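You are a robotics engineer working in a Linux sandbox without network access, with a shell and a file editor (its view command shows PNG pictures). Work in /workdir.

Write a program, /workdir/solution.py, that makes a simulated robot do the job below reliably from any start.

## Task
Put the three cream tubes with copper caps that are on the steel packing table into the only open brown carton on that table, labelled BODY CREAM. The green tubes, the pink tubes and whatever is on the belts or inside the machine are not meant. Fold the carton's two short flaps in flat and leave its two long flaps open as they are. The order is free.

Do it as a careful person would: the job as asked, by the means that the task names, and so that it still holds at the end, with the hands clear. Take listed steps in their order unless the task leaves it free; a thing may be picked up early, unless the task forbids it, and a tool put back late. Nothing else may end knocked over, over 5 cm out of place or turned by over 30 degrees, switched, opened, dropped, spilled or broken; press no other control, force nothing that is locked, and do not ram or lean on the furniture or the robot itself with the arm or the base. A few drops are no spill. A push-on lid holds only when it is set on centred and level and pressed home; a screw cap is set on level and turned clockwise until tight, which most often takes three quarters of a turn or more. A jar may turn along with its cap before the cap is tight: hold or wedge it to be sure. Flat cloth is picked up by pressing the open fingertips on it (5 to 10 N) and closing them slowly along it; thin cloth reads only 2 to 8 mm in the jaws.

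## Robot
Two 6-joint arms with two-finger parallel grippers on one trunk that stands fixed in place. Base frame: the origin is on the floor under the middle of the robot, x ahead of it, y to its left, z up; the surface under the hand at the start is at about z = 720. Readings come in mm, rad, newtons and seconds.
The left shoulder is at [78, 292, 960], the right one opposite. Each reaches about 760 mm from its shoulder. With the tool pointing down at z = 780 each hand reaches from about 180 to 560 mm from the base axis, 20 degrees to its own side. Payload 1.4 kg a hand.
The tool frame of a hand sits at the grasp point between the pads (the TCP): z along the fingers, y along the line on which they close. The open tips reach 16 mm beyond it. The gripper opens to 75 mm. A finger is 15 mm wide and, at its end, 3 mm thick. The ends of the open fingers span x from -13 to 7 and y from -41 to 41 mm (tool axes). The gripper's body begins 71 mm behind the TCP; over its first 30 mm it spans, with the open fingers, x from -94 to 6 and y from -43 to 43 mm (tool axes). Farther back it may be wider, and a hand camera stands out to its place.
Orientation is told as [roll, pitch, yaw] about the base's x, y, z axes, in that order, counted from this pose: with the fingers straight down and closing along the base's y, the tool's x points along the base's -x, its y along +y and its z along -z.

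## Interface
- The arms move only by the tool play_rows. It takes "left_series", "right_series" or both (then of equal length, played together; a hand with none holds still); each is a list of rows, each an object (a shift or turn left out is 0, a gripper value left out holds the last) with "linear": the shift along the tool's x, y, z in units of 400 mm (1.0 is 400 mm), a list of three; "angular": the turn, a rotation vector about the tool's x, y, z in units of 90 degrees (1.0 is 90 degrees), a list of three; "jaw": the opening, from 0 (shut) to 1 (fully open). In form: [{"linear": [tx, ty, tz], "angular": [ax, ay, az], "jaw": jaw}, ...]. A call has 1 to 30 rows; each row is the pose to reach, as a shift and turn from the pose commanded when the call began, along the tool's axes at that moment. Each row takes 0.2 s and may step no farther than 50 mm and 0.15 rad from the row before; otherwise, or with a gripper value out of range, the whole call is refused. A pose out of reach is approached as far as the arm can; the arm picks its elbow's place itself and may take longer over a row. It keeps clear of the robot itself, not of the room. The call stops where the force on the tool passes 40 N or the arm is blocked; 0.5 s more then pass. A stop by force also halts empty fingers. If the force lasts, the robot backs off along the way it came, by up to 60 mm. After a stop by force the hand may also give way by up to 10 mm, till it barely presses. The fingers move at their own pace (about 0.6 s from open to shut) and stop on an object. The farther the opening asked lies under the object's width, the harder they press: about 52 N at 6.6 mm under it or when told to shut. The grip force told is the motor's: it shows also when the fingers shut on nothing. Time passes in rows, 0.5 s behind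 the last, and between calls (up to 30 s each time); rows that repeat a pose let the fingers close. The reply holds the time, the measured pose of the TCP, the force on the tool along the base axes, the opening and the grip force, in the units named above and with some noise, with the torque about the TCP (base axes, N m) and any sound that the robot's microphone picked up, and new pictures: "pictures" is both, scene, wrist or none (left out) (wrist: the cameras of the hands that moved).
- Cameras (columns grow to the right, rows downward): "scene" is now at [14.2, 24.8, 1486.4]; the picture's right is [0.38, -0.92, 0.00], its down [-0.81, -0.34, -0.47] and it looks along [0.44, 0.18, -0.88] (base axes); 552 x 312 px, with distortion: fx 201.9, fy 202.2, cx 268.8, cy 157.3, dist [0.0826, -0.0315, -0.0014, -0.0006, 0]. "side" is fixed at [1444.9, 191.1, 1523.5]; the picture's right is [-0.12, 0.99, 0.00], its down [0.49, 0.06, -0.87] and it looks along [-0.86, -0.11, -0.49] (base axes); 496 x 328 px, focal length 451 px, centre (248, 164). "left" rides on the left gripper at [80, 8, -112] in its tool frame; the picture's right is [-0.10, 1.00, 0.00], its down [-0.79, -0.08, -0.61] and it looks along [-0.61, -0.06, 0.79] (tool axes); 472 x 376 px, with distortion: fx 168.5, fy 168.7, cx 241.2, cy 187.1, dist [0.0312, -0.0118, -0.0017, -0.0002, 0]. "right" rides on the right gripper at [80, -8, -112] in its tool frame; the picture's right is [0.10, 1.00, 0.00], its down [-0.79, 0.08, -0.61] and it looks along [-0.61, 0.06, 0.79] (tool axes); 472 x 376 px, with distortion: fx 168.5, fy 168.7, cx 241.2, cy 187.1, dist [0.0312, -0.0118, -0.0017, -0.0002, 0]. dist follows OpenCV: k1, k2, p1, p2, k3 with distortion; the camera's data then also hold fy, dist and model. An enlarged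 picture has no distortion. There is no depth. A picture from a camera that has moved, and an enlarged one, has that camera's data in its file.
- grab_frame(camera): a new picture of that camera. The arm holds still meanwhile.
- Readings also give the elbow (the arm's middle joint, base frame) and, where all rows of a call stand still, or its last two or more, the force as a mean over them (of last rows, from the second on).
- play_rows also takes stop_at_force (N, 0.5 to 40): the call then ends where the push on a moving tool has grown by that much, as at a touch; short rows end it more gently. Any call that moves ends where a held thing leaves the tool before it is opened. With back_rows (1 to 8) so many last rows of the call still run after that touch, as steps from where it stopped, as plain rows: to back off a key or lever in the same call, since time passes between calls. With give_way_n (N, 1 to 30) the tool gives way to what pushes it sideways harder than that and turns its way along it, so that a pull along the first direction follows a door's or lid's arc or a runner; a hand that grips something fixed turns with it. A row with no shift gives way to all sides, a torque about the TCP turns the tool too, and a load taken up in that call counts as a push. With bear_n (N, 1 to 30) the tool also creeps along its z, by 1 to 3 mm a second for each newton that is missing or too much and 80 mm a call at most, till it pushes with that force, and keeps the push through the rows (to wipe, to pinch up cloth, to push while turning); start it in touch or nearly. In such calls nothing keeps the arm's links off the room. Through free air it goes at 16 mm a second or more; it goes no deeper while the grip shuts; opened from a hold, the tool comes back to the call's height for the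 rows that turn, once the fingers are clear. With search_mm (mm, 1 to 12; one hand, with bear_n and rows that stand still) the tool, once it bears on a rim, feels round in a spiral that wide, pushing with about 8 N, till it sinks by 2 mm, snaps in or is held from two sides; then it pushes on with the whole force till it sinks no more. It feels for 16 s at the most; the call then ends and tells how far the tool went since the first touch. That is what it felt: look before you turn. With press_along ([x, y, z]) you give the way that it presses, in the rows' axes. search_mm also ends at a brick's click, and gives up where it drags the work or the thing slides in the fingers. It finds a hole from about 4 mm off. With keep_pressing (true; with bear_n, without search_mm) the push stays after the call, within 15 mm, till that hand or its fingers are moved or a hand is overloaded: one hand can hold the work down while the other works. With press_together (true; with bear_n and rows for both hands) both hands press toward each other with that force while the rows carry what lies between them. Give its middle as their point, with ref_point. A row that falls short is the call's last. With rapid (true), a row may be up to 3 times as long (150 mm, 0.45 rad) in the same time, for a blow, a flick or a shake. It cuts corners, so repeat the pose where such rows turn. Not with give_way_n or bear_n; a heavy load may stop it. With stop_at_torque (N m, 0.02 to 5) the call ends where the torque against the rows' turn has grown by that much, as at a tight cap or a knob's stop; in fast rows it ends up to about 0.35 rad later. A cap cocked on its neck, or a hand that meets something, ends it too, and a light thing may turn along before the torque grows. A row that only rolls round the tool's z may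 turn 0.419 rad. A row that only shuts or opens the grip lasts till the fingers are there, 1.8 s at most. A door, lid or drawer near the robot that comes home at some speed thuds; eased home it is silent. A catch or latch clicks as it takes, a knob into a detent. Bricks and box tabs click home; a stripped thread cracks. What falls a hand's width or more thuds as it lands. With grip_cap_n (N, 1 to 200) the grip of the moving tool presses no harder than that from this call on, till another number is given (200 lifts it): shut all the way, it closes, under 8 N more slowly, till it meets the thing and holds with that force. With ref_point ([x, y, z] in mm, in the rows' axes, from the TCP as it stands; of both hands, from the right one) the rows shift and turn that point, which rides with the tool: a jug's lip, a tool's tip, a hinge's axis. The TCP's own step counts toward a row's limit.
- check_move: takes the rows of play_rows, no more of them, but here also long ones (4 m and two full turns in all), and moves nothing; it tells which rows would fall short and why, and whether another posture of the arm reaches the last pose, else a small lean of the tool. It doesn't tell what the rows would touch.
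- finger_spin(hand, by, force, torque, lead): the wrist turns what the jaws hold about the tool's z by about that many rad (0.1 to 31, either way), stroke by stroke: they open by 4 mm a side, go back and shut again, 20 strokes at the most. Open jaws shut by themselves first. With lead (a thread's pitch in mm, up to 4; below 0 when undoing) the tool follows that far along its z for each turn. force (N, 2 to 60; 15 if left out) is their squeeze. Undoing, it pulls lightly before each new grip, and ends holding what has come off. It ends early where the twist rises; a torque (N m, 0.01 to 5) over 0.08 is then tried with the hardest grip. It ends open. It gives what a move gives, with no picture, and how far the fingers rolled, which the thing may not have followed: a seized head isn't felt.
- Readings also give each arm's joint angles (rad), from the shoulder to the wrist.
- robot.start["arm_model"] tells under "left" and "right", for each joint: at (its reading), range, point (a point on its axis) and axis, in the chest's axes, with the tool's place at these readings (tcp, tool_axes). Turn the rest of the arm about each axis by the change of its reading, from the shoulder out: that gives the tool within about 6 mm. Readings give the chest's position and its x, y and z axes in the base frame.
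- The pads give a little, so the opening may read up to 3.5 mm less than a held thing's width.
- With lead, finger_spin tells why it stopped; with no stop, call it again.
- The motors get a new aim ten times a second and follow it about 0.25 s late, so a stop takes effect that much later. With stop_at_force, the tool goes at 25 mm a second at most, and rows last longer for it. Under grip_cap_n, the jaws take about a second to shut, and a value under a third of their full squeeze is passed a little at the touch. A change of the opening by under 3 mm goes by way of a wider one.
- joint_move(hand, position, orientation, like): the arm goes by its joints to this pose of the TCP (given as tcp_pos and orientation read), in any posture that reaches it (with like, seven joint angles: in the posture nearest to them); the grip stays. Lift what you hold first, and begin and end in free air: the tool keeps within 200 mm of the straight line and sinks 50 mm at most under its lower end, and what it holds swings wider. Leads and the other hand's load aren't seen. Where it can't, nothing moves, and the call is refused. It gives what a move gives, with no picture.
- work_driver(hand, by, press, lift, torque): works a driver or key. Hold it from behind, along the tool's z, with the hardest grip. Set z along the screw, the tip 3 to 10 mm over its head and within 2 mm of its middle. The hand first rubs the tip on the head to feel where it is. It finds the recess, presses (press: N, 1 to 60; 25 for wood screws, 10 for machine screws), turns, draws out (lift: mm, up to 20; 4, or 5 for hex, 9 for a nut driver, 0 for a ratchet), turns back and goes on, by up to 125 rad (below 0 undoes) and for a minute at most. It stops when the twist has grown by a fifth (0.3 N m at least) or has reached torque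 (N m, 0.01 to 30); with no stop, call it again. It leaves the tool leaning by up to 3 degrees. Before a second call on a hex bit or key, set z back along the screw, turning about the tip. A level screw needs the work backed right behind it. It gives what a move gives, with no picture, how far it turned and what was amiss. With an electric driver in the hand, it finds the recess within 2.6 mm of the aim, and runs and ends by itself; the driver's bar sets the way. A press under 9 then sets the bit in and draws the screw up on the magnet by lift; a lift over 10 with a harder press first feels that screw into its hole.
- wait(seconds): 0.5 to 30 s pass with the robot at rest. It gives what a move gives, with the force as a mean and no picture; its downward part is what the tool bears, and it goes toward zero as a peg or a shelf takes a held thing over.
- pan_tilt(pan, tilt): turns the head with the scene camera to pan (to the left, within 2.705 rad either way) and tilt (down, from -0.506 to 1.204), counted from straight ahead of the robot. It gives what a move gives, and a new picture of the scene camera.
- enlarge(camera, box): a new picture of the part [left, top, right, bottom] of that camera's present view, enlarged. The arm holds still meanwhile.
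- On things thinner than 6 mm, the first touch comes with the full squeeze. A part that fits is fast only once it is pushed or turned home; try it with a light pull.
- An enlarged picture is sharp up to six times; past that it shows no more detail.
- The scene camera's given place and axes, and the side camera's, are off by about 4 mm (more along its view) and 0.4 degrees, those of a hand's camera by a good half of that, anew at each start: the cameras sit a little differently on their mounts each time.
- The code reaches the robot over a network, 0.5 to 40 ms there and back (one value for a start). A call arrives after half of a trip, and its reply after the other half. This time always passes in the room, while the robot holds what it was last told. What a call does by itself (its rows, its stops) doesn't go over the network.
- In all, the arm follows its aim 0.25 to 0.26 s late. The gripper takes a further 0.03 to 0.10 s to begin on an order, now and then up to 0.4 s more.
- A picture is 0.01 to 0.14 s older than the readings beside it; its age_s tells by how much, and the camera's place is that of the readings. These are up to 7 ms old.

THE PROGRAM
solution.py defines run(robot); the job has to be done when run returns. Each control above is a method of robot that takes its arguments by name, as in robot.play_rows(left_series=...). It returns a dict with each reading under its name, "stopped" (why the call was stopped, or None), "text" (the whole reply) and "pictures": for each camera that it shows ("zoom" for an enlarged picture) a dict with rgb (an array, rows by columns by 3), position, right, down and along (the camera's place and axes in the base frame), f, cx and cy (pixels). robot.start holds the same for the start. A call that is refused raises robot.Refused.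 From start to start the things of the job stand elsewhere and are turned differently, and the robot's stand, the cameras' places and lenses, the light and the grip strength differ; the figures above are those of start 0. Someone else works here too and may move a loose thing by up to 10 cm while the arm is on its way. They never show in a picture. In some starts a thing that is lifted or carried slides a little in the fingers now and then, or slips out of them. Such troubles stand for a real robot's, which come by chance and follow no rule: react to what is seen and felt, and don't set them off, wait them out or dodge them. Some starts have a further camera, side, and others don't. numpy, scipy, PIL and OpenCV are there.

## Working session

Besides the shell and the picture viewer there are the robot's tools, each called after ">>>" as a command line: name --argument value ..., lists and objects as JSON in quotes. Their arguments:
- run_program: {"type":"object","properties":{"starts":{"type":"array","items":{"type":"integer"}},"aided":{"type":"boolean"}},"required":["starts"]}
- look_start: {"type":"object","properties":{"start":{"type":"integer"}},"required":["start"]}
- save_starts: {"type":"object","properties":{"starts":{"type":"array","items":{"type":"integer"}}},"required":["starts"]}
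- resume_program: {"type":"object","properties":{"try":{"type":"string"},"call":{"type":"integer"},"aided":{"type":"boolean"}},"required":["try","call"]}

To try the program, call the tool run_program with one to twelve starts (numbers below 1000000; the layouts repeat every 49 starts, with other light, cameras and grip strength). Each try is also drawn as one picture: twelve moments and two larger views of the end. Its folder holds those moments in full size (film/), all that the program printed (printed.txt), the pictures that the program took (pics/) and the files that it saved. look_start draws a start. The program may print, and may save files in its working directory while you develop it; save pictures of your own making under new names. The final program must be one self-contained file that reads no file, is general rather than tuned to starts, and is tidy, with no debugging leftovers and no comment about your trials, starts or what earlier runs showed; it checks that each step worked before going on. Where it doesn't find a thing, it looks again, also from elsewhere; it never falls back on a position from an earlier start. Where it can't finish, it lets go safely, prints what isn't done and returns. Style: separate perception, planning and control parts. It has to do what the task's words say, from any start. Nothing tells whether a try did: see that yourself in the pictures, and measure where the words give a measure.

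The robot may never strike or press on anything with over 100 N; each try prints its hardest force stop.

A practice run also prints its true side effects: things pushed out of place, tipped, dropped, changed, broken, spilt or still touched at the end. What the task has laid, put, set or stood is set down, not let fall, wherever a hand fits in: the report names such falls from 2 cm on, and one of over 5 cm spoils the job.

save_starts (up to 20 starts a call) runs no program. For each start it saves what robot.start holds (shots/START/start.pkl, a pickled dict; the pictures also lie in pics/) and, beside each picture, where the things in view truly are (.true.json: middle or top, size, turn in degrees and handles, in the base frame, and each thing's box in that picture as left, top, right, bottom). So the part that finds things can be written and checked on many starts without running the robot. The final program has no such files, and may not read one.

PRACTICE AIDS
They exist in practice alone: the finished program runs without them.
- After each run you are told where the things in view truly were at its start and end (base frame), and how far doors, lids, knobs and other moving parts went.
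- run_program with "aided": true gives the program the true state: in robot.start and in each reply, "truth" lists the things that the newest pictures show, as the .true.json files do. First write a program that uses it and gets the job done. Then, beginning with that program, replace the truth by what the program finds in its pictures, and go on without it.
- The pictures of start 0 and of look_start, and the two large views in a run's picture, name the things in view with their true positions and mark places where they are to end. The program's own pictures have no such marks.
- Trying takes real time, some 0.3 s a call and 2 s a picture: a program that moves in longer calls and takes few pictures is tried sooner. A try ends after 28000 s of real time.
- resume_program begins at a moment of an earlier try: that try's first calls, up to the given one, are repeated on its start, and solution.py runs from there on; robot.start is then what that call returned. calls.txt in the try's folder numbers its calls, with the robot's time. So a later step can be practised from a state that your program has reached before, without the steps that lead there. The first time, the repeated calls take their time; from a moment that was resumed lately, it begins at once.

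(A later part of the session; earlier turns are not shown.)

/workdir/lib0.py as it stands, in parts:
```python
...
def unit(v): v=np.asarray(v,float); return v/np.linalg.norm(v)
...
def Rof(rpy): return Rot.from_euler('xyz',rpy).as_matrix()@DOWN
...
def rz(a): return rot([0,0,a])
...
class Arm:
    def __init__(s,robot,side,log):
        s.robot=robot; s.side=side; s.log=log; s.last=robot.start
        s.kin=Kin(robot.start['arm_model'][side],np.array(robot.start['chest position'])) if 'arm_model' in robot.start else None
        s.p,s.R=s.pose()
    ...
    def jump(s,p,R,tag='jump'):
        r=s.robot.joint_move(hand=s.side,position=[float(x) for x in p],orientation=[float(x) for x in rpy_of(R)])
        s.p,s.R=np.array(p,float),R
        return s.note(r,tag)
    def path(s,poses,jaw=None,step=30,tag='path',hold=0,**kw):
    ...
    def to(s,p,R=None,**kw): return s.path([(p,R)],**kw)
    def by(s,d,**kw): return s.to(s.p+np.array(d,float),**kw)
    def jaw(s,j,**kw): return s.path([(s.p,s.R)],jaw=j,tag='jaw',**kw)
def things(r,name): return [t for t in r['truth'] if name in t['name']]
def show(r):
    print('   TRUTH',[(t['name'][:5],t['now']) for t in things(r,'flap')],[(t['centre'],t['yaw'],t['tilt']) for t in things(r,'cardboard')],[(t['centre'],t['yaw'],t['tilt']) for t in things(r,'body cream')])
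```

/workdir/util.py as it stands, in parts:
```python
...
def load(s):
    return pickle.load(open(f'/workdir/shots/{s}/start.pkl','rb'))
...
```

View /workdir/v/a.png

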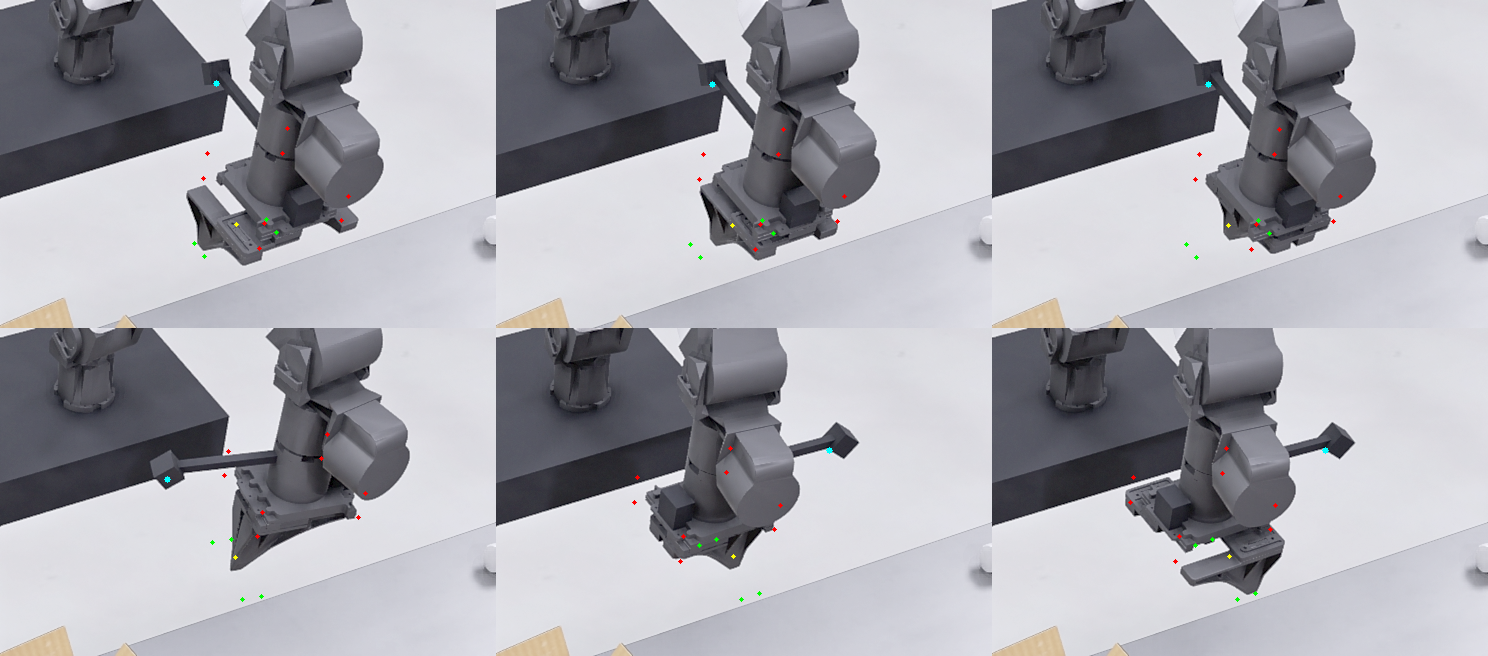

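```bash
cd /workdir; cat > solution.py <<'EOF'
import sys; sys.path.insert(0,'/workdir')
from lib0 import *
def run(robot):
    log=[]
    L=Arm(robot,'left',log); R=Arm(robot,'right',log)
    R.jump([200,-520,1020],Rof([0,0,-0.9]))
    def shot(cam,p,half):
        r=robot.grab_frame(camera=cam); c=r['pictures'][cam]
        d=np.array(p)-c['position']; u=c['cx']+c['f']*d@c['right']/(d@c['along']); v=c['cy']+c['f']*d@c['down']/(d@c['along'])
        r=robot.enlarge(camera=cam,box=[int(u-half*1.4),int(v-half),int(u+half*1.4),int(v+half)]); log.append(('zoom',r)); return r
    c=robot.start['pictures']['side']
    P=np.array([520,330,930.])
    d=unit(P-c['position']); z=unit(np.array([0,0,-1.])-d*(-d[2]))
    R1=np.column_stack([d,np.cross(z,d),z])
    for a,jaw in((0,1),(0,0.55),(0,0),(np.pi/2,0),(-np.pi/2,0.55),(-np.pi/2,1)):
        RR=R1@rz(a)
        try:
            L.to(P,RR,jaw=jaw,hold=3)
            shot('side',P+RR@[-20,0,-70],52)
        except robot.Refused as e: print(e)
    pickle.dump(log,open('log.pkl','wb'))
EOF
cat > t1.py <<'EOF'
from lib0 import *
import cv2,sys
log=pickle.load(open(sys.argv[1]+'/log.pkl','rb'))
ims=[]
k=0
for tag,r in log:
    if tag!='zoom': last=r; continue
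    c=r['pictures']['zoom']; im=c['rgb'].copy()
    im=(255*(im/255.)**0.6).astype(np.uint8)
    p=np.array(last['left_tcp_pos']); R=Rof(last['left_orientation'])
    S=2.2
    a,b=np.meshgrid(np.arange(-120,120,1/S),np.arange(-190,30,1/S))
    P=np.stack([0*a-20,a,b],-1) if k<3 else np.stack([a,0*a,b],-1)
    d=p+P@R.T-c['position']; u=c['cx']+c['f']*(d@c['right'])/(d@c['along']); v=c['cy']+c['f']*(d@c['down'])/(d@c['along'])
    o=cv2.remap(im,u.astype('f'),v.astype('f'),cv2.INTER_CUBIC)
    g=o.copy()
    for t in range(-120,120,20):
        x=int((t+120)*S); cv2.line(g,(x,0),(x,999),(255,0,0) if t==0 else (0,160,255),1); cv2.putText(o,str(t),(x-10,10),0,0.35,(255,0,0));cv2.putText(g,str(t),(x-10,10),0,0.35,(255,0,0))
    for t in range(-180,30,20):
        y=int((t+190)*S); cv2.line(g,(0,y),(999,y),(255,0,0) if t==0 else (0,160,255),1); cv2.putText(o,str(t),(0,y),0,0.35,(255,0,0)); cv2.putText(g,str(t),(0,y),0,0.35,(255,0,0))
    ims.append(cv2.addWeighted(o,0.65,g,0.35,0)); k+=1
m=np.vstack([np.hstack(ims[:3]),np.hstack(ims[3:])])
cv2.imwrite('v/a.png',m[...,::-1])
EOF
```

```text
(no output)
```

>>> run_program --starts '[0]' --aided true

```text
start 0: the program ran to its end; ended at 20 s after 19 calls; force stops 0; side effects: none; picture: runs/006_start0/film.png
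truly, at the start (base frame, mm): body cream tube middle [430.0, 354.0, 730.0], turned 0.0 degrees; cardboard carton middle [506.0, 96.0, 777.0], turned 175.0 degrees; body cream tube middle [370.0, -207.0, 730.0], turned 0.0 degrees; body cream tube middle [510.0, -206.0, 730.0], turned 0.0 degrees; left carton flap middle [618.0, 87.0, 859.0], turned to -35.0 degrees (shut 90.0, open 0.0); right carton flap middle [394.0, 105.0, 859.0], turned to -35.0 degrees (shut 90.0, open 0.0); front carton flap middle [513.0, 184.0, 862.0], turned to -35.0 degrees (shut 90.0, open 0.0); back carton flap middle [499.0, 7.0, 862.0], turned to -35.0 degrees (shut 90.0, open 0.0); tube cap middle [430.0, 275.0, 740.0], turned 0.0 degrees; tube cap middle [370.0, -286.0, 740.0], turned 0.0 degrees; tube cap middle [510.0, -285.0, 740.0], turned 0.0 degrees
truly, at the end (base frame, mm): body cream tube middle [430.0, 354.0, 730.0], turned 0.0 degrees; cardboard carton middle [506.0, 96.0, 777.0], turned 175.0 degrees; body cream tube middle [370.0, -207.0, 730.0], turned 0.0 degrees; body cream tube middle [510.0, -206.0, 730.0], turned 0.0 degrees; left carton flap middle [618.0, 87.0, 859.0], turned to -35.0 degrees (shut 90.0, open 0.0); right carton flap middle [394.0, 105.0, 859.0], turned to -35.0 degrees (shut 90.0, open 0.0); front carton flap middle [513.0, 184.0, 862.0], turned to -35.0 degrees (shut 90.0, open 0.0); tube cap middle [430.0, 275.0, 740.0], turned 0.0 degrees; back carton flap middle [499.0, 7.0, 862.0], turned to -35.0 degrees (shut 90.0, open 0.0); lot card middle [335.0, -610.0, 721.0], turned -90.0 degrees; rubber stamp middle [470.0, -580.0, 759.0], turned -85.0 degrees; taped carton middle [750.0, 50.0, 778.0], turned -95.0 degrees; tube cap middle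 [538.0, 679.0, 755.0], turned 90.0 degrees; tube cap middle [370.0, -286.0, 740.0], turned 0.0 degrees; hand cream tube middle [618.0, 679.0, 753.0], turned 90.0 degrees; ink pad middle [460.0, -695.0, 728.0], turned -90.0 degrees
truly, parts that move: left carton flap turns from 90 (shut) to 0 (open) degrees: -35 at the start, -35 to -35 on the way, -35 at the end; right carton flap turns from 90 (shut) to 0 (open) degrees: -35 at the start, -35 to -35 on the way, -35 at the end; front carton flap turns from 90 (shut) to 0 (open) degrees: -35 at the start, -35 to -35 on the way, -35 at the end; back carton flap turns from 90 (shut) to 0 (open) degrees: -35 at the start, -35 to -35 on the way, -35 at the end
[jump] t=1.9 p=[ 201.5 -523.5 1018.9] err=[ 1.5 -3.5 -1.1] rerr=[-0.6  0.3 -0.2] F=[2.2, -3.4, 2.2] open=74.8 grip=0.0 stop=None
[path] t=5.0 p=[516.7 329.1 929.5] err=[-3.3 -0.9 -0.5] rerr=[0.1 0.6 0.2] F=[-4.2, -0.7, -0.5] open=74.8 grip=0.0 stop=None
[path] t=6.6 p=[518.1 329.2 930.2] err=[-1.9 -0.8  0.2] rerr=[0.1 0.3 0.3] F=[-2.7, -1.5, 0.1] open=40.9 grip=0.0 stop=None
[path] t=8.2 p=[518.1 328.9 930.2] err=[-1.9 -1.1  0.2] rerr=[0.2 0.2 0.1] F=[-4.6, -1.2, -1.6] open=0.0 grip=29.7 stop=None
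[path] t=12.1 p=[520.6 330.8 926.1] err=[ 0.6  0.8 -3.9] rerr=[-0.5  0.8  0.4] F=[3.9, 0.3, -0.5] open=0.0 grip=30.5 stop=None
[path] t=18.7 p=[520.3 328.7 926. ] err=[ 0.3 -1.3 -4. ] rerr=[ 0.2  0.6 -0.4] F=[4.7, 0.2, 0.6] open=41.3 grip=0.0 stop=None
[path] t=20.3 p=[519.9 328.6 925.7] err=[-0.1 -1.4 -4.3] rerr=[ 0.1  0.7 -0.3] F=[3.8, 0.1, 1.5] open=74.9 grip=0.0 stop=None
```

```bash
cd /workdir; python3 t1.py runs/006_start0
```

```text
(no output)
```

View /workdir/v/a.png

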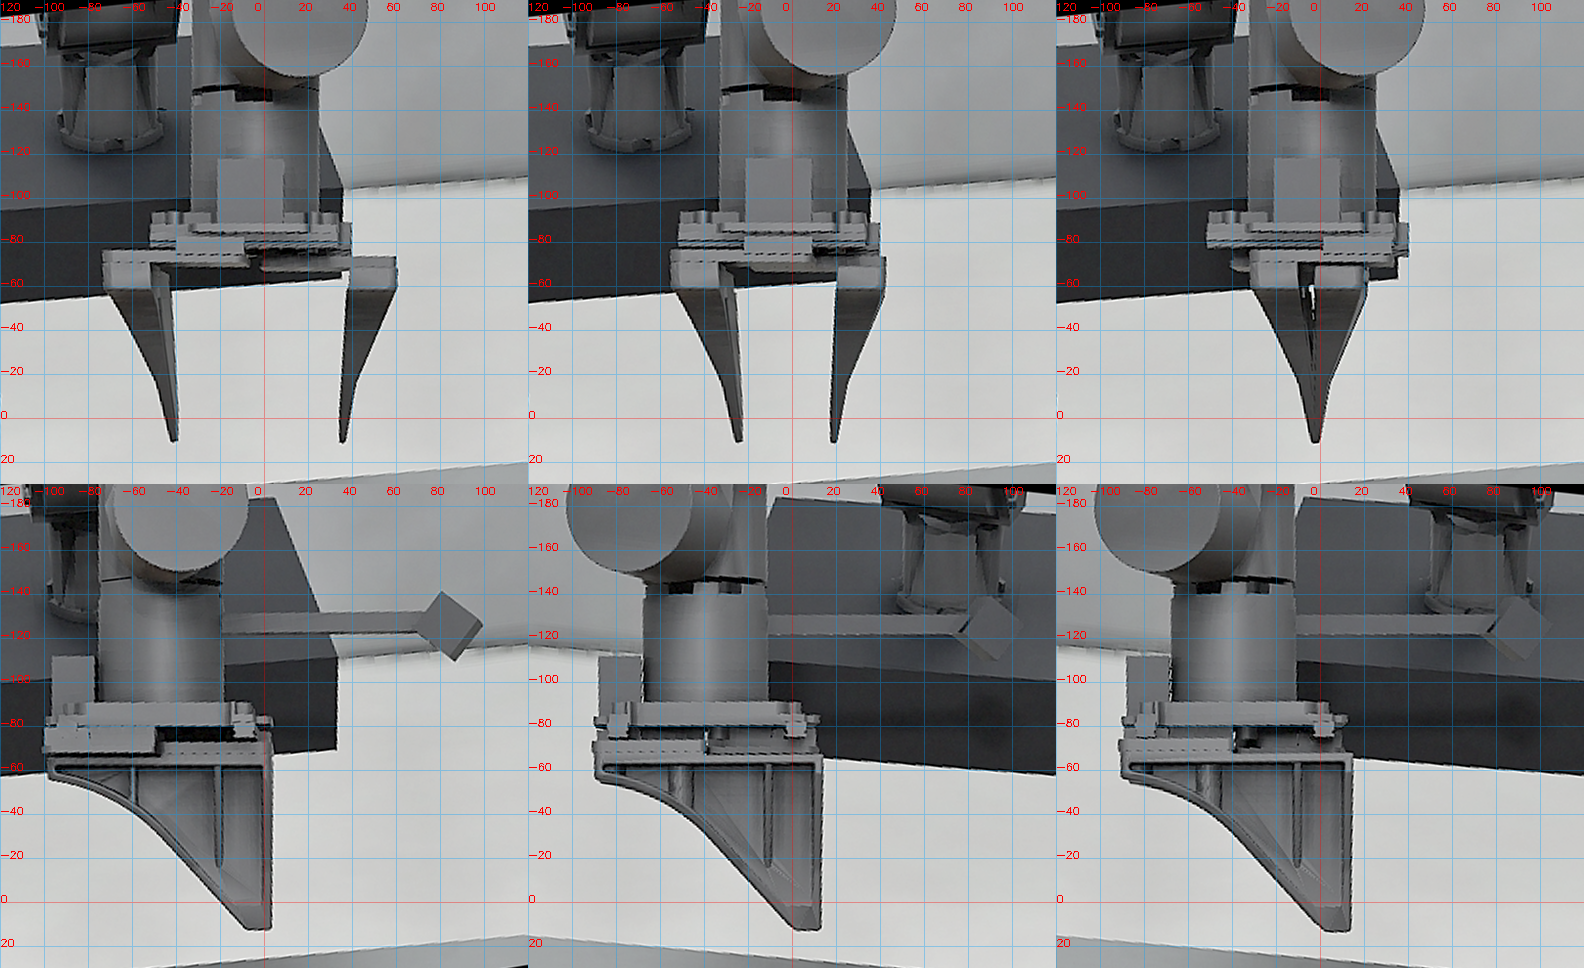

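```bash
cd /workdir; cat > solution.py <<'EOF'
import sys; sys.path.insert(0,'/workdir')
from lib0 import *
def run(robot):
    log=[]
    L=Arm(robot,'left',log); R=Arm(robot,'right',log)
    R.jump([200,-520,1020],Rof([0,0,-0.9]))
    c=things(robot.start,'cardboard')[0]; C=np.array(c['centre']); C[2]=0; yaw=np.radians(c['yaw'])
    out=np.array([np.cos(yaw),np.sin(yaw),0]); out*=-np.sign(out[0]); up=np.array([0,0,1.])
    H=C+93*out+831*up
    # flat side of the fingers (+x) faces the robot; push with the sloped side
    RR=np.column_stack([np.cross(out,-up)*-1,out*-1,-up]) 
    if RR[1,0]>0: RR=RR@rz(np.pi)
    RR=Rof([0,0,np.arctan2(-out[1],-out[0])-np.pi/2])
    def tcp(th,rho=48,off=6):
        th=np.radians(th); d=-out*np.sin(th)+up*np.cos(th); n=out*np.cos(th)+up*np.sin(th)
        return H+rho*d+off*n+16*up
    def look():
        r=robot.grab_frame(camera='side'); log.append(('side',r)); show(r)
    L.to(H+out*70+up*120,RR,jaw=0,grip_cap_n=10)
    L.to(tcp(-35,rho=52,off=30)); look()
    for th in (-20,0,30,60,90):
        L.path([(tcp(t),None) for t in np.arange(th-20,th+1,10)]); look()
    L.by([0,0,90]); look()
    robot.wait(seconds=5); look()
    for top in (110,130,150):
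        L.to(tcp(0,off=30)+[0,0,30]); L.to(tcp(0,off=30))
        L.path([(tcp(t),None) for t in np.arange(0,top+1,10)]); look()
        L.to(tcp(top)-out*0+[0,0,130]); look()
        robot.wait(seconds=5); look()
    robot.wait(seconds=30); look()
    pickle.dump(log,open('log.pkl','wb'))
EOF
```

```text
(no output)
```

>>> run_program --starts '[0]' --aided true

```text
start 0: the program ran to its end; ended at 87 s after 44 calls; force stops 0; side effects: none; picture: runs/007_start0/film.png
truly, at the start (base frame, mm): body cream tube middle [430.0, 354.0, 730.0], turned 0.0 degrees; cardboard carton middle [506.0, 96.0, 777.0], turned 175.0 degrees; body cream tube middle [370.0, -207.0, 730.0], turned 0.0 degrees; body cream tube middle [510.0, -206.0, 730.0], turned 0.0 degrees; left carton flap middle [618.0, 87.0, 859.0], turned to -35.0 degrees (shut 90.0, open 0.0); right carton flap middle [394.0, 105.0, 859.0], turned to -35.0 degrees (shut 90.0, open 0.0); front carton flap middle [513.0, 184.0, 862.0], turned to -35.0 degrees (shut 90.0, open 0.0); back carton flap middle [499.0, 7.0, 862.0], turned to -35.0 degrees (shut 90.0, open 0.0); tube cap middle [430.0, 275.0, 740.0], turned 0.0 degrees; tube cap middle [370.0, -286.0, 740.0], turned 0.0 degrees; tube cap middle [510.0, -285.0, 740.0], turned 0.0 degrees
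truly, at the end (base frame, mm): body cream tube middle [430.0, 354.0, 730.0], turned 0.0 degrees; cardboard carton middle [508.0, 96.0, 777.0], turned 175.0 degrees; body cream tube middle [370.0, -207.0, 730.0], turned 0.0 degrees; body cream tube middle [510.0, -206.0, 730.0], turned 0.0 degrees; left carton flap middle [620.0, 87.0, 859.0], turned to -34.9 degrees (shut 90.0, open 0.0); right carton flap middle [430.0, 102.0, 802.0], turned to 153.5 degrees (shut 90.0, open 0.0); front carton flap middle [515.0, 184.0, 862.0], turned to -35.0 degrees (shut 90.0, open 0.0); back carton flap middle [500.0, -6.0, 845.0], turned to -72.7 degrees (shut 90.0, open 0.0); tube cap middle [430.0, 275.0, 740.0], turned 0.0 degrees; lot card middle [335.0, -610.0, 721.0], turned -90.0 degrees; taped carton middle [750.0, 50.0, 778.0], turned -95.0 degrees; rubber stamp middle [470.0, -580.0, 759.0], turned -85.0 degrees; tube cap middle [370.0, -286.0, 740.0], turned 0.0 degrees; ink pad middle [460.0, -695.0, 728.0], turned -90.0 degrees; tube cap middle [510.0, -285.0, 740.0], turned 0.0 degrees
truly, parts that move: left carton flap turns from 90 (shut) to 0 (open) degrees: -35 at the start, -35 to -34.9 on the way, -34.9 at the end; right carton flap turns from 90 (shut) to 0 (open) degrees: -35 at the start, -35 to 153.5 on the way, 153.5 at the end; front carton flap turns from 90 (shut) to 0 (open) degrees: -35 at the start, -35 to -35 on the way, -35 at the end; back carton flap turns from 90 (shut) to 0 (open) degrees: -35 at the start, -72.7 to -35 on the way, -72.7 at the end
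1.4] open=0.0 grip=39.9 stop=None
[path] t=33.0 p=[385.7 105.8 881.9] err=[  2.2  -0.9 -13.1] rerr=[-0.6 -0.6 -0.1] F=[-3.8, 3.1, 1.3] open=0.0 grip=40.1 stop=None
[path] t=36.3 p=[455.7  99.1 807.6] err=[  1.9  -1.5 -13.1] rerr=[-0.5 -0.6 -0.1] F=[-2.9, 2.0, 1.6] open=0.0 grip=40.3 stop=None
   TRUTH [('left ', -35.0), ('right', 136.8), ('front', -35.0), ('back ', -49.0)] [([509.0, 96.0, 777.0], 176.0, 0)] [([430.0, 354.0, 730.0], 0.0, 83), ([370.0, -207.0, 730.0], 0.0, 83), ([510.0, -206.0, 730.0], 0.0, 83)]
[path] t=37.9 p=[452.3 102.4 924.4] err=[ -1.5   1.8 -26.3] rerr=[ 0.3  0.7 -0.1] F=[-2.6, 1.0, -2.4] open=0.0 grip=40.2 stop=None
   TRUTH [('left ', -35.0), ('right', 138.0), ('front', -35.0), ('back ', -49.0)] [([508.0, 96.0, 777.0], 175.0, 0)] [([430.0, 354.0, 730.0], 0.0, 83), ([370.0, -207.0, 730.0], 0.0, 83), ([510.0, -206.0, 730.0], 0.0, 83)]
   TRUTH [('left ', -35.0), ('right', 138.0), ('front', -35.0), ('back ', -49.0)] [([508.0, 96.0, 777.0], 175.0, 0)] [([430.0, 354.0, 730.0], 0.0, 83), ([370.0, -207.0, 730.0], 0.0, 83), ([510.0, -206.0, 730.0], 0.0, 83)]
[path] t=44.5 p=[384.9 107.6 902.5] err=[  1.4   0.9 -22.5] rerr=[ 0.2  0.4 -0.1] F=[7.6, -3.4, -0.2] open=0.0 grip=39.9 stop=None
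[path] t=45.2 p=[385.3 106.3 881.2] err=[  1.8  -0.4 -13.8] rerr=[-0.6 -0.6 -0.1] F=[3.0, 0.4, 1.7] open=0.0 grip=40.1 stop=None
[path] t=49.0 p=[449.  100.4 793.3] err=[  6.6  -1.2 -15.1] rerr=[-0.7 -1.   0.1] F=[5.3, -3.0, 3.7] open=0.0 grip=40.4 stop=None
   TRUTH [('left ', -34.9), ('right', 149.8), ('front', -35.0), ('back ', -72.7)] [([508.0, 96.0, 777.0], 176.0, 0)] [([430.0, 354.0, 730.0], 0.0, 83), ([370.0, -207.0, 730.0], 0.0, 83), ([510.0, -206.0, 730.0], 0.0, 83)]
[path] t=50.5 p=[441.8 103.6 912.1] err=[ -0.6   2.  -26.3] rerr=[ 0.4  0.8 -0.2] F=[3.6, -1.5, -1.4] open=0.0 grip=40.0 stop=None
   TRUTH [('left ', -34.9), ('right', 153.5), ('front', -35.0), ('back ', -72.7)] [([508.0, 96.0, 777.0], 175.0, 0)] [([430.0, 354.0, 730.0], 0.0, 83), ([370.0, -207.0, 730.0], 0.0, 83), ([510.0, -206.0, 730.0], 0.0, 83)]
   TRUTH [('left ', -34.9), ('right', 153.5), ('front', -35.0), ('back ', -72.7)] [([508.0, 96.0, 777.0], 175.0, 0)] [([430.0, 354.0, 730.0], 0.0, 83), ([370.0, -207.0, 730.0], 0.0, 83), ([510.0, -206.0, 730.0], 0.0, 83)]
   TRUTH [('left ', -34.9), ('right', 153.5), ('front', -35.0), ('back ', -72.7)] [([508.0, 96.0, 777.0], 175.0, 0)] [([430.0, 354.0, 730.0], 0.0, 83), ([370.0, -207.0, 730.0], 0.0, 83), ([510.0, -206.0, 730.0], 0.0, 83)]
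```

```bash
cd /workdir; cut -c1-150 runs/007_start0/printed.txt | head -32
```

```text
[jump] t=1.9 p=[ 201.5 -523.5 1018.9] err=[ 1.5 -3.5 -1.1] rerr=[-0.6  0.3 -0.2] F=[2.2, -3.4, 2.2] open=74.8 grip=0.0 stop=None
[path] t=5.6 p=[344.3 109.9 953.6] err=[ 0.7 -0.3  2.6] rerr=[-0.4 -0.4  0.4] F=[-3.2, 2.4, 0.3] open=21.3 grip=0.1 stop=None
[path] t=6.8 p=[358.7 106.3 875.1] err=[-0.5 -2.5  2.7] rerr=[-0.4 -0.4  0.3] F=[-6.8, 2.9, -0.1] open=0.0 grip=40.3 stop=None
   TRUTH [('left ', -35.0), ('right', -35.0), ('back ', -35.0), ('front', -35.0)] [([506.0, 96.0, 777.0], 175.0, 0)] [([430.0, 354.0, 730.0], 0.0, 83)
[path] t=8.0 p=[388.4 104.6 891.3] err=[-3.  -1.4  1.2] rerr=[-0.1  0.   0.2] F=[-4.2, 2.3, -0.3] open=0.0 grip=39.8 stop=None
   TRUTH [('left ', -35.0), ('right', -14.8), ('back ', -35.0), ('front', -35.0)] [([508.0, 96.0, 777.0], 175.0, 0)] [([430.0, 354.0, 730.0], 0.0, 83)
[path] t=9.1 p=[404.4 104.  896.6] err=[-3.  -0.6  1.6] rerr=[-0.1  0.   0.2] F=[-9.2, 4.7, -2.0] open=0.0 grip=40.1 stop=None
   TRUTH [('left ', -35.0), ('right', -1.5), ('back ', -35.0), ('front', -35.0)] [([508.0, 96.0, 777.0], 175.0, 0)] [([430.0, 354.0, 730.0], 0.0, 83),
[path] t=10.3 p=[428.9 101.3 893.6] err=[-3.2 -1.2  2. ] rerr=[0.  0.1 0.2] F=[-9.2, 6.0, -1.8] open=0.0 grip=40.2 stop=None
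   TRUTH [('left ', -35.0), ('right', 23.2), ('back ', -35.0), ('front', -35.0)] [([508.0, 96.0, 777.0], 175.0, 0)] [([430.0, 354.0, 730.0], 0.0, 83),
[path] t=11.4 p=[448.2 100.1 879. ] err=[-3.6 -0.6  2.8] rerr=[0.1 0.2 0.2] F=[-6.2, 3.5, -0.8] open=0.0 grip=40.0 stop=None
   TRUTH [('left ', -35.0), ('right', 52.2), ('back ', -35.0), ('front', -35.0)] [([508.0, 96.0, 777.0], 175.0, 0)] [([430.0, 354.0, 730.0], 0.0, 83),
[path] t=12.6 p=[459.8  98.5 857.9] err=[-1.4 -1.4  4.9] rerr=[-0.1 -0.1  0.2] F=[-3.6, 1.1, 1.0] open=0.0 grip=39.9 stop=None
   TRUTH [('left ', -35.0), ('right', 80.7), ('back ', -35.0), ('front', -35.0)] [([508.0, 96.0, 777.0], 175.0, 0)] [([430.0, 354.0, 730.0], 0.0, 83),
[path] t=13.7 p=[459.3  99.5 946.3] err=[-1.9 -0.4  3.3] rerr=[-0.3 -0.3  0.2] F=[-9.3, 5.4, -2.4] open=0.0 grip=40.2 stop=None
   TRUTH [('left ', -35.0), ('right', 80.7), ('back ', -35.0), ('front', -35.0)] [([508.0, 96.0, 777.0], 175.0, 0)] [([430.0, 354.0, 730.0], 0.0, 83),
   TRUTH [('left ', -35.0), ('right', 80.7), ('back ', -35.0), ('front', -35.0)] [([508.0, 96.0, 777.0], 175.0, 0)] [([430.0, 354.0, 730.0], 0.0, 83),
[path] t=20.4 p=[385.2 107.8 922.1] err=[ 1.7  1.1 -2.9] rerr=[ 0.2  0.4 -0.1] F=[7.3, -3.7, 1.2] open=0.0 grip=40.2 stop=None
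[path] t=21.1 p=[385.2 106.9 898.8] err=[1.7 0.2 3.8] rerr=[-0.4 -0.4 -0.1] F=[-1.5, 0.9, 1.1] open=0.0 grip=40.6 stop=None
[path] t=24.0 p=[462.1  96.4 844.4] err=[ 1.8 -3.6  8.2] rerr=[-0.7 -1.   0.1] F=[0.4, -1.1, 2.1] open=0.0 grip=39.9 stop=None
      ['heard: thud']
   TRUTH [('left ', -35.0), ('right', 97.0), ('back ', -35.0), ('front', -35.0)] [([508.0, 96.0, 777.0], 175.0, 0)] [([430.0, 354.0, 730.0], 0.0, 83),
[path] t=25.6 p=[458.1  99.9 947.1] err=[ -2.2  -0.1 -19.1] rerr=[-0.  0.  0.] F=[-8.1, 4.2, -2.7] open=0.0 grip=40.2 stop=None
   TRUTH [('left ', -35.0), ('right', 97.1), ('back ', -35.0), ('front', -35.0)] [([508.0, 96.0, 777.0], 175.0, 0)] [([430.0, 354.0, 730.0], 0.0, 83),
   TRUTH [('left ', -35.0), ('right', 97.1), ('back ', -35.0), ('front', -35.0)] [([508.0, 96.0, 777.0], 175.0, 0)] [([430.0, 354.0, 730.0], 0.0, 83),
[path] t=32.3 p=[384.4 106.3 903.7] err=[  0.9  -0.4 -21.3] rerr=[ 0.1  0.4 -0.1] F=[6.6, -4.2, 1.4] open=0.0 grip=39.9 stop=None
[path] t=33.0 p=[385.7 105.8 881.9] err=[  2.2  -0.9 -13.1] rerr=[-0.6 -0.6 -0.1] F=[-3.8, 3.1, 1.3] open=0.0 grip=40.1 stop=None
[path] t=36.3 p=[455.7  99.1 807.6] err=[  1.9  -1.5 -13.1] rerr=[-0.5 -0.6 -0.1] F=[-2.9, 2.0, 1.6] open=0.0 grip=40.3 stop=None
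   TRUTH [('left ', -35.0), ('right', 136.8), ('front', -35.0), ('back ', -49.0)] [([509.0, 96.0, 777.0], 176.0, 0)] [([430.0, 354.0, 730.0], 0.0, 83)
[path] t=37.9 p=[452.3 102.4 924.4] err=[ -1.5   1.8 -26.3] rerr=[ 0.3  0.7 -0.1] F=[-2.6, 1.0, -2.4] open=0.0 grip=40.2 stop=None
   TRUTH [('left ', -35.0), ('right', 138.0), ('front', -35.0), ('back ', -49.0)] [([508.0, 96.0, 777.0], 175.0, 0)] [([430.0, 354.0, 730.0], 0.0, 83)
   TRUTH [('left ', -35.0), ('right', 138.0), ('front', -35.0), ('back ', -49.0)] [([508.0, 96.0, 777.0], 175.0, 0)] [([430.0, 354.0, 730.0], 0.0, 83)
```

```bash
cd /workdir; python3 - <<'EOF'
import pickle
log=pickle.load(open('runs/007_start0/log.pkl','rb'))
for t,r in log:
    if r.get('clock')==25.6: print(r['text']); print(r.keys())
EOF
cat > solution.py <<'EOF'
import sys; sys.path.insert(0,'/workdir')
from lib0 import *
def run(robot):
    log=[]
    L=Arm(robot,'left',log); R=Arm(robot,'right',log)
    R.jump([200,-520,1020],Rof([0,0,-0.9])); L.jump([200,520,1020],Rof([0,0,0.9]))
    robot.pan_tilt(pan=0.0,tilt=1.05)
    def shot(cam,p,half):
        r=robot.grab_frame(camera=cam); c=r['pictures'][cam]
        d=np.array(p)-c['position']; u=c['cx']+c['f']*d@c['right']/(d@c['along']); v=c['cy']+c['f']*d@c['down']/(d@c['along'])
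        r=robot.enlarge(camera=cam,box=[int(u-half*1.4),int(v-half),int(u+half*1.4),int(v+half)]); log.append(('zoom',r)); return r
    shot('scene',[370,-220,730],25)
    shot('side',[510,-220,730],30)
    C=things(robot.start,'cardboard')[0]['centre']
    shot('scene',np.array(C)+[0,0,45],42)
    shot('side',np.array(C)+[0,0,35],62)
    # grasp
    R.jump([370,-245,900],Rof([0,0,np.pi/2]))
    R.to([370,-245,790],jaw=0.85); log.append(('h',robot.grab_frame(camera='right')))
    R.to([370,-245,742]); log.append(('h',robot.grab_frame(camera='right')))
    R.jaw(0,grip_cap_n=15); log.append(('h',robot.grab_frame(camera='right')))
    R.by([0,0,150]); r=shot('side',[370,-220,910],45); show(r); log.append(('h',robot.grab_frame(camera='right')))
    R.jaw(0,grip_cap_n=200,hold=3); r=shot('side',[370,-220,910],45); show(r)
    R.to([370,-245,742+30]); r=robot.grab_frame(camera='side'); show(r)
    R.jaw(0.7); r=robot.grab_frame(camera='side'); show(r)
    R.by([0,0,150]); r=robot.grab_frame(camera='side'); show(r)
    pickle.dump(log,open('log.pkl','wb'))
EOF
```

```text
clock: 25.6
left_tcp_pos: [458.1, 99.9, 947.1]
left_orientation: [0.0, 0.0, -1.658]
left_wrist_force: [-8.1, 4.2, -2.7]
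left_wrist_torque: [-0.01, -0.05, 0.02]
left_opening: 0.0
left_grip_force: 40.2
left_joint angles: [0.555, 0.838, 0.0, 0.77, 1.532, 1.571, -1.105]
left_elbow: [242.5, 184.0, 1135.8]
left hand out of reach, approached as far as the arm can: row 5 (row 5: joint 4 at its end (1 is at the shoulder); short by 19.0 mm and 0.0 rad)
right_tcp_pos: [200.5, -522.3, 1018.3]
right_orientation: [-0.009, -0.002, -0.904]
right_wrist_force: [0.8, -1.7, 0.5]
right_wrist_torque: [-0.04, 0.03, -0.01]
right_opening: 74.8
right_grip_force: 0.0
right_joint angles: [-0.988, 0.14, 0.0, 1.524, 1.477, 1.58, -0.082]
right_elbow: [89.2, -349.3, 1222.7]
left joints allow a turn about the tool's z of: [0.873, 0.0]
chest position: [0.2, 0.1, 959.9]
chest axes: [[1.0, 0.0, 0.0], [0.0, 1.0, 0.0], [0.0, 0.0, 1.0]]
head pan, tilt: [0.391, 1.079]
dict_keys(['stopped', 'text', 'clock', 'left_tcp_pos', 'left_orientation', 'left_wrist_force', 'left_wrist_torque', 'left_opening', 'left_grip_force', 'left_joint angles', 'left_elbow', 'left hand out of reach, approached as far as the arm can', 'right_tcp_pos', 'right_orientation', 'right_wrist_force', 'right_wrist_torque', 'right_opening', 'right_grip_force', 'right_joint angles', 'right_elbow', "left joints allow a turn about the tool's z of", 'chest position', 'chest axes', 'head pan, tilt', 'truth', 'pictures'])
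```

>>> run_program --starts '[21]' --aided true

```text
start 21: the program ran to its end; ended at 17 s after 31 calls; force stops 0; side effects: none; picture: runs/008_start21/film.png
truly, at the start (base frame, mm): body cream tube middle [430.0, 354.0, 730.0], turned 0.0 degrees; cardboard carton middle [450.0, 108.0, 777.0], turned 136.0 degrees; body cream tube middle [370.0, -206.0, 730.0], turned 0.0 degrees; body cream tube middle [510.0, -206.0, 730.0], turned 0.0 degrees; left carton flap middle [531.0, 30.0, 859.0], turned to -35.0 degrees (shut 90.0, open 0.0); right carton flap middle [369.0, 186.0, 859.0], turned to -35.0 degrees (shut 90.0, open 0.0); tube cap middle [370.0, -286.0, 740.0], turned 0.0 degrees; tube cap middle [510.0, -285.0, 740.0], turned 0.0 degrees; carton belt button middle [630.0, -495.0, 791.0], slid to -0.0 (shut 0.0, open 4.0); rubber stamp middle [470.0, -580.0, 759.0], turned -85.0 degrees; back carton flap middle [389.0, 44.0, 862.0], turned to -35.0 degrees (shut 90.0, open 0.0); tube cap middle [337.0, 677.0, 740.0], turned 178.0 degrees; lot card middle [335.0, -610.0, 721.0], turned -90.0 degrees; tray belt button middle [630.0, -555.0, 791.0], slid to -0.0 (shut 0.0, open 4.0); belt speed switch middle [711.0, -525.0, 800.0], turned to -40.0 degrees (shut -40.0, open 40.0); foot balm tube middle [340.0, 756.0, 730.0], turned 178.0 degrees
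truly, at the end (base frame, mm): body cream tube middle [430.0, 354.0, 730.0], turned 0.0 degrees; cardboard carton middle [450.0, 108.0, 777.0], turned 136.0 degrees; body cream tube middle [374.0, -202.0, 730.0], turned 1.0 degrees; body cream tube middle [510.0, -206.0, 730.0], turned 0.0 degrees; left carton flap middle [531.0, 30.0, 859.0], turned to -35.0 degrees (shut 90.0, open 0.0); right carton flap middle [369.0, 186.0, 859.0], turned to -35.0 degrees (shut 90.0, open 0.0); tube cap middle [375.0, -281.0, 740.0], turned 1.0 degrees; tube cap middle [510.0, -285.0, 740.0], turned 0.0 degrees; back carton flap middle [389.0, 44.0, 862.0], turned to -35.0 degrees (shut 90.0, open 0.0); tube cap middle [337.0, 677.0, 740.0], turned 178.0 degrees; foot balm tube middle [340.0, 756.0, 730.0], turned 178.0 degrees; rubber stamp middle [470.0, -580.0, 759.0], turned -85.0 degrees; lot card middle [335.0, -610.0, 721.0], turned -90.0 degrees; foot balm tube middle [409.0, 754.0, 730.0], turned -6.0 degrees; front carton flap middle [511.0, 172.0, 862.0], turned to -35.0 degrees (shut 90.0, open 0.0)
truly, parts that move: left carton flap turns from 90 (shut) to 0 (open) degrees: -35 at the start, -35 to -35 on the way, -35 at the end; right carton flap turns from 90 (shut) to 0 (open) degrees: -35 at the start, -35 to -35 on the way, -35 at the end; carton belt button slides from 0 (shut) to 4 (open) mm: -0 at the start, -0 to -0 on the way, -0 at the end; back carton flap turns from 90 (shut) to 0 (open) degrees: -35 at the start, -35 to -35 on the way, -35 at the end; tray belt button slides from 0 (shut) to 4 (open) mm: -0 at the start, -0 to -0 on the way, -0 at the end; belt speed switch turns from -40 (shut) to 40 (open) degrees: -40 at the start, -40 to -40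 on the way, -40 at the end; front carton flap turns from 90 (shut) to 0 (open) degrees: -35 at the start, -35 to -35 on the way, -35 at the end
 1016.3] err=[-0.1 -1.  -3.7] rerr=[ 0.4  0.7 -0.1] F=[3.2, -2.5, -0.1] open=74.9 grip=0.1 stop=None
[jump] t=2.4 p=[ 198.6  518.2 1019.6] err=[-1.4 -1.8 -0.4] rerr=[ 0.1  0.3 -0.2] F=[0.6, 1.5, 0.0] open=74.9 grip=0.1 stop=None
[jump] t=5.4 p=[ 372.3 -244.7  903.8] err=[2.3 0.3 3.8] rerr=[ 0.5 -0.7 -0.3] F=[1.1, -1.2, 2.5] open=74.9 grip=0.1 stop=None
[path] t=6.7 p=[ 372.7 -244.1  793.3] err=[2.7 0.9 3.3] rerr=[ 0.5 -0.8 -0.1] F=[0.0, -0.2, 3.9] open=64.0 grip=0.2 stop=None
[path] t=7.7 p=[ 371.9 -244.6  745.8] err=[1.9 0.4 3.8] rerr=[ 0.4 -0.7 -0.1] F=[-2.2, -1.3, 2.4] open=64.0 grip=0.0 stop=None
[jaw] t=10.1 p=[ 370.9 -244.6  745.3] err=[0.9 0.4 3.3] rerr=[ 0.3 -0.4 -0.1] F=[-1.7, -1.2, 1.2] open=41.4 grip=17.1 stop=None
[path] t=11.7 p=[ 367.3 -246.4  886.2] err=[-2.7 -1.4 -5.8] rerr=[-0.2  1.3 -0.2] F=[-1.0, -0.6, -3.1] open=41.4 grip=16.2 stop=None
   TRUTH [('left ', -35.0), ('right', -35.0), ('back ', -35.0), ('front', -35.0)] [([450.0, 108.0, 777.0], 136.0, 0)] [([430.0, 354.0, 730.0], 0.0, 83), ([369.0, -207.0, 869.0], 1.0, 83), ([510.0, -206.0, 730.0], 0.0, 83)]
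[jaw] t=13.1 p=[ 368.7 -246.6  887.6] err=[-1.3 -1.6 -4.4] rerr=[-0.1  0.9 -0.2] F=[2.2, 1.3, -2.0] open=40.8 grip=56.1 stop=None
   TRUTH [('left ', -35.0), ('right', -35.0), ('back ', -35.0), ('front', -35.0)] [([450.0, 108.0, 777.0], 136.0, 0)] [([430.0, 354.0, 730.0], 0.0, 83), ([370.0, -207.0, 871.0], 1.0, 83), ([510.0, -206.0, 730.0], 0.0, 83)]
[path] t=14.6 p=[ 372.8 -244.2  776.2] err=[2.8 0.8 4.2] rerr=[ 0.2 -0.2 -0.1] F=[-2.0, -0.5, 1.3] open=40.8 grip=55.1 stop=None
   TRUTH [('left ', -35.0), ('right', -35.0), ('back ', -35.0), ('front', -35.0)] [([450.0, 108.0, 777.0], 136.0, 0)] [([430.0, 354.0, 730.0], 0.0, 83), ([374.0, -205.0, 761.0], 1.0, 83), ([510.0, -206.0, 730.0], 0.0, 83)]
[jaw] t=15.5 p=[ 372.4 -243.9  774.5] err=[2.4 1.1 2.5] rerr=[ 0.3 -0.3 -0.1] F=[1.9, 0.2, 0.6] open=52.8 grip=0.1 stop=None
   TRUTH [('left ', -35.0), ('right', -35.0), ('back ', -35.0), ('front', -35.0)] [([450.0, 108.0, 777.0], 136.0, 0)] [([430.0, 354.0, 730.0], 0.0, 83), ([374.0, -202.0, 730.0], 1.0, 83), ([510.0, -206.0, 730.0], 0.0, 83)]
[path] t=17.1 p=[ 368.6 -245.7  916.7] err=[-1.4 -0.7 -5.3] rerr=[-0.1  0.9 -0.1] F=[-1.0, -0.1, -1.8] open=52.8 grip=0.1 stop=None
   TRUTH [('left ', -35.0), ('right', -35.0), ('back ', -35.0), ('front', -35.0)] [([450.0, 108.0, 777.0], 136.0, 0)] [([430.0, 354.0, 730.0], 0.0, 83), ([374.0, -202.0, 730.0], 1.0, 83), ([510.0, -206.0, 730.0], 0.0, 83)]
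```

```bash
cd /workdir; cat > mont.py <<'EOF'
import sys,cv2,numpy as np,glob
def mont(ims,cols=3,out='v/a.png',scale=1.0):
    h=max(i.shape[0] for i in ims); w=max(i.shape[1] for i in ims)
    rows=(len(ims)+cols-1)//cols
    m=np.zeros((h*rows,w*cols,3),np.uint8)
    for k,i in enumerate(ims): m[k//cols*h:k//cols*h+i.shape[0],k%cols*w:k%cols*w+i.shape[1]]=i
    if scale!=1: m=cv2.resize(m,None,fx=scale,fy=scale,interpolation=cv2.INTER_AREA if scale<1 else cv2.INTER_CUBIC)
    cv2.imwrite(out,m)
if __name__=='__main__':
    d=sys.argv[1]; ims=[]
    for n in sys.argv[3:]:
        for f in sorted(glob.glob(f'{d}/pics/{int(n):03d}_*.png')):
            im=cv2.imread(f); cv2.putText(im,f.split('/')[-1][:-4],(3,12),0,0.45,(0,0,255)); ims.append(im)
    mont(ims,int(sys.argv[2]))
EOF
ls runs/008_start21/pics/*.png | xargs -n1 basename | tr '\n' ' '; python3 mont.py runs/008_start21 3 5 7 9 11 16 21
```

```text
000_left.png 000_right.png 000_scene.png 000_side.png 003_scene.png 004_scene.png 005_zoom.png 006_side.png 007_zoom.png 008_scene.png 009_zoom.png 010_side.png 011_zoom.png 014_right.png 016_right.png 019_right.png 021_side.png 022_zoom.png 023_right.png 025_side.png 026_zoom.png 028_side.png 031_side.png 033_side.png 
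```

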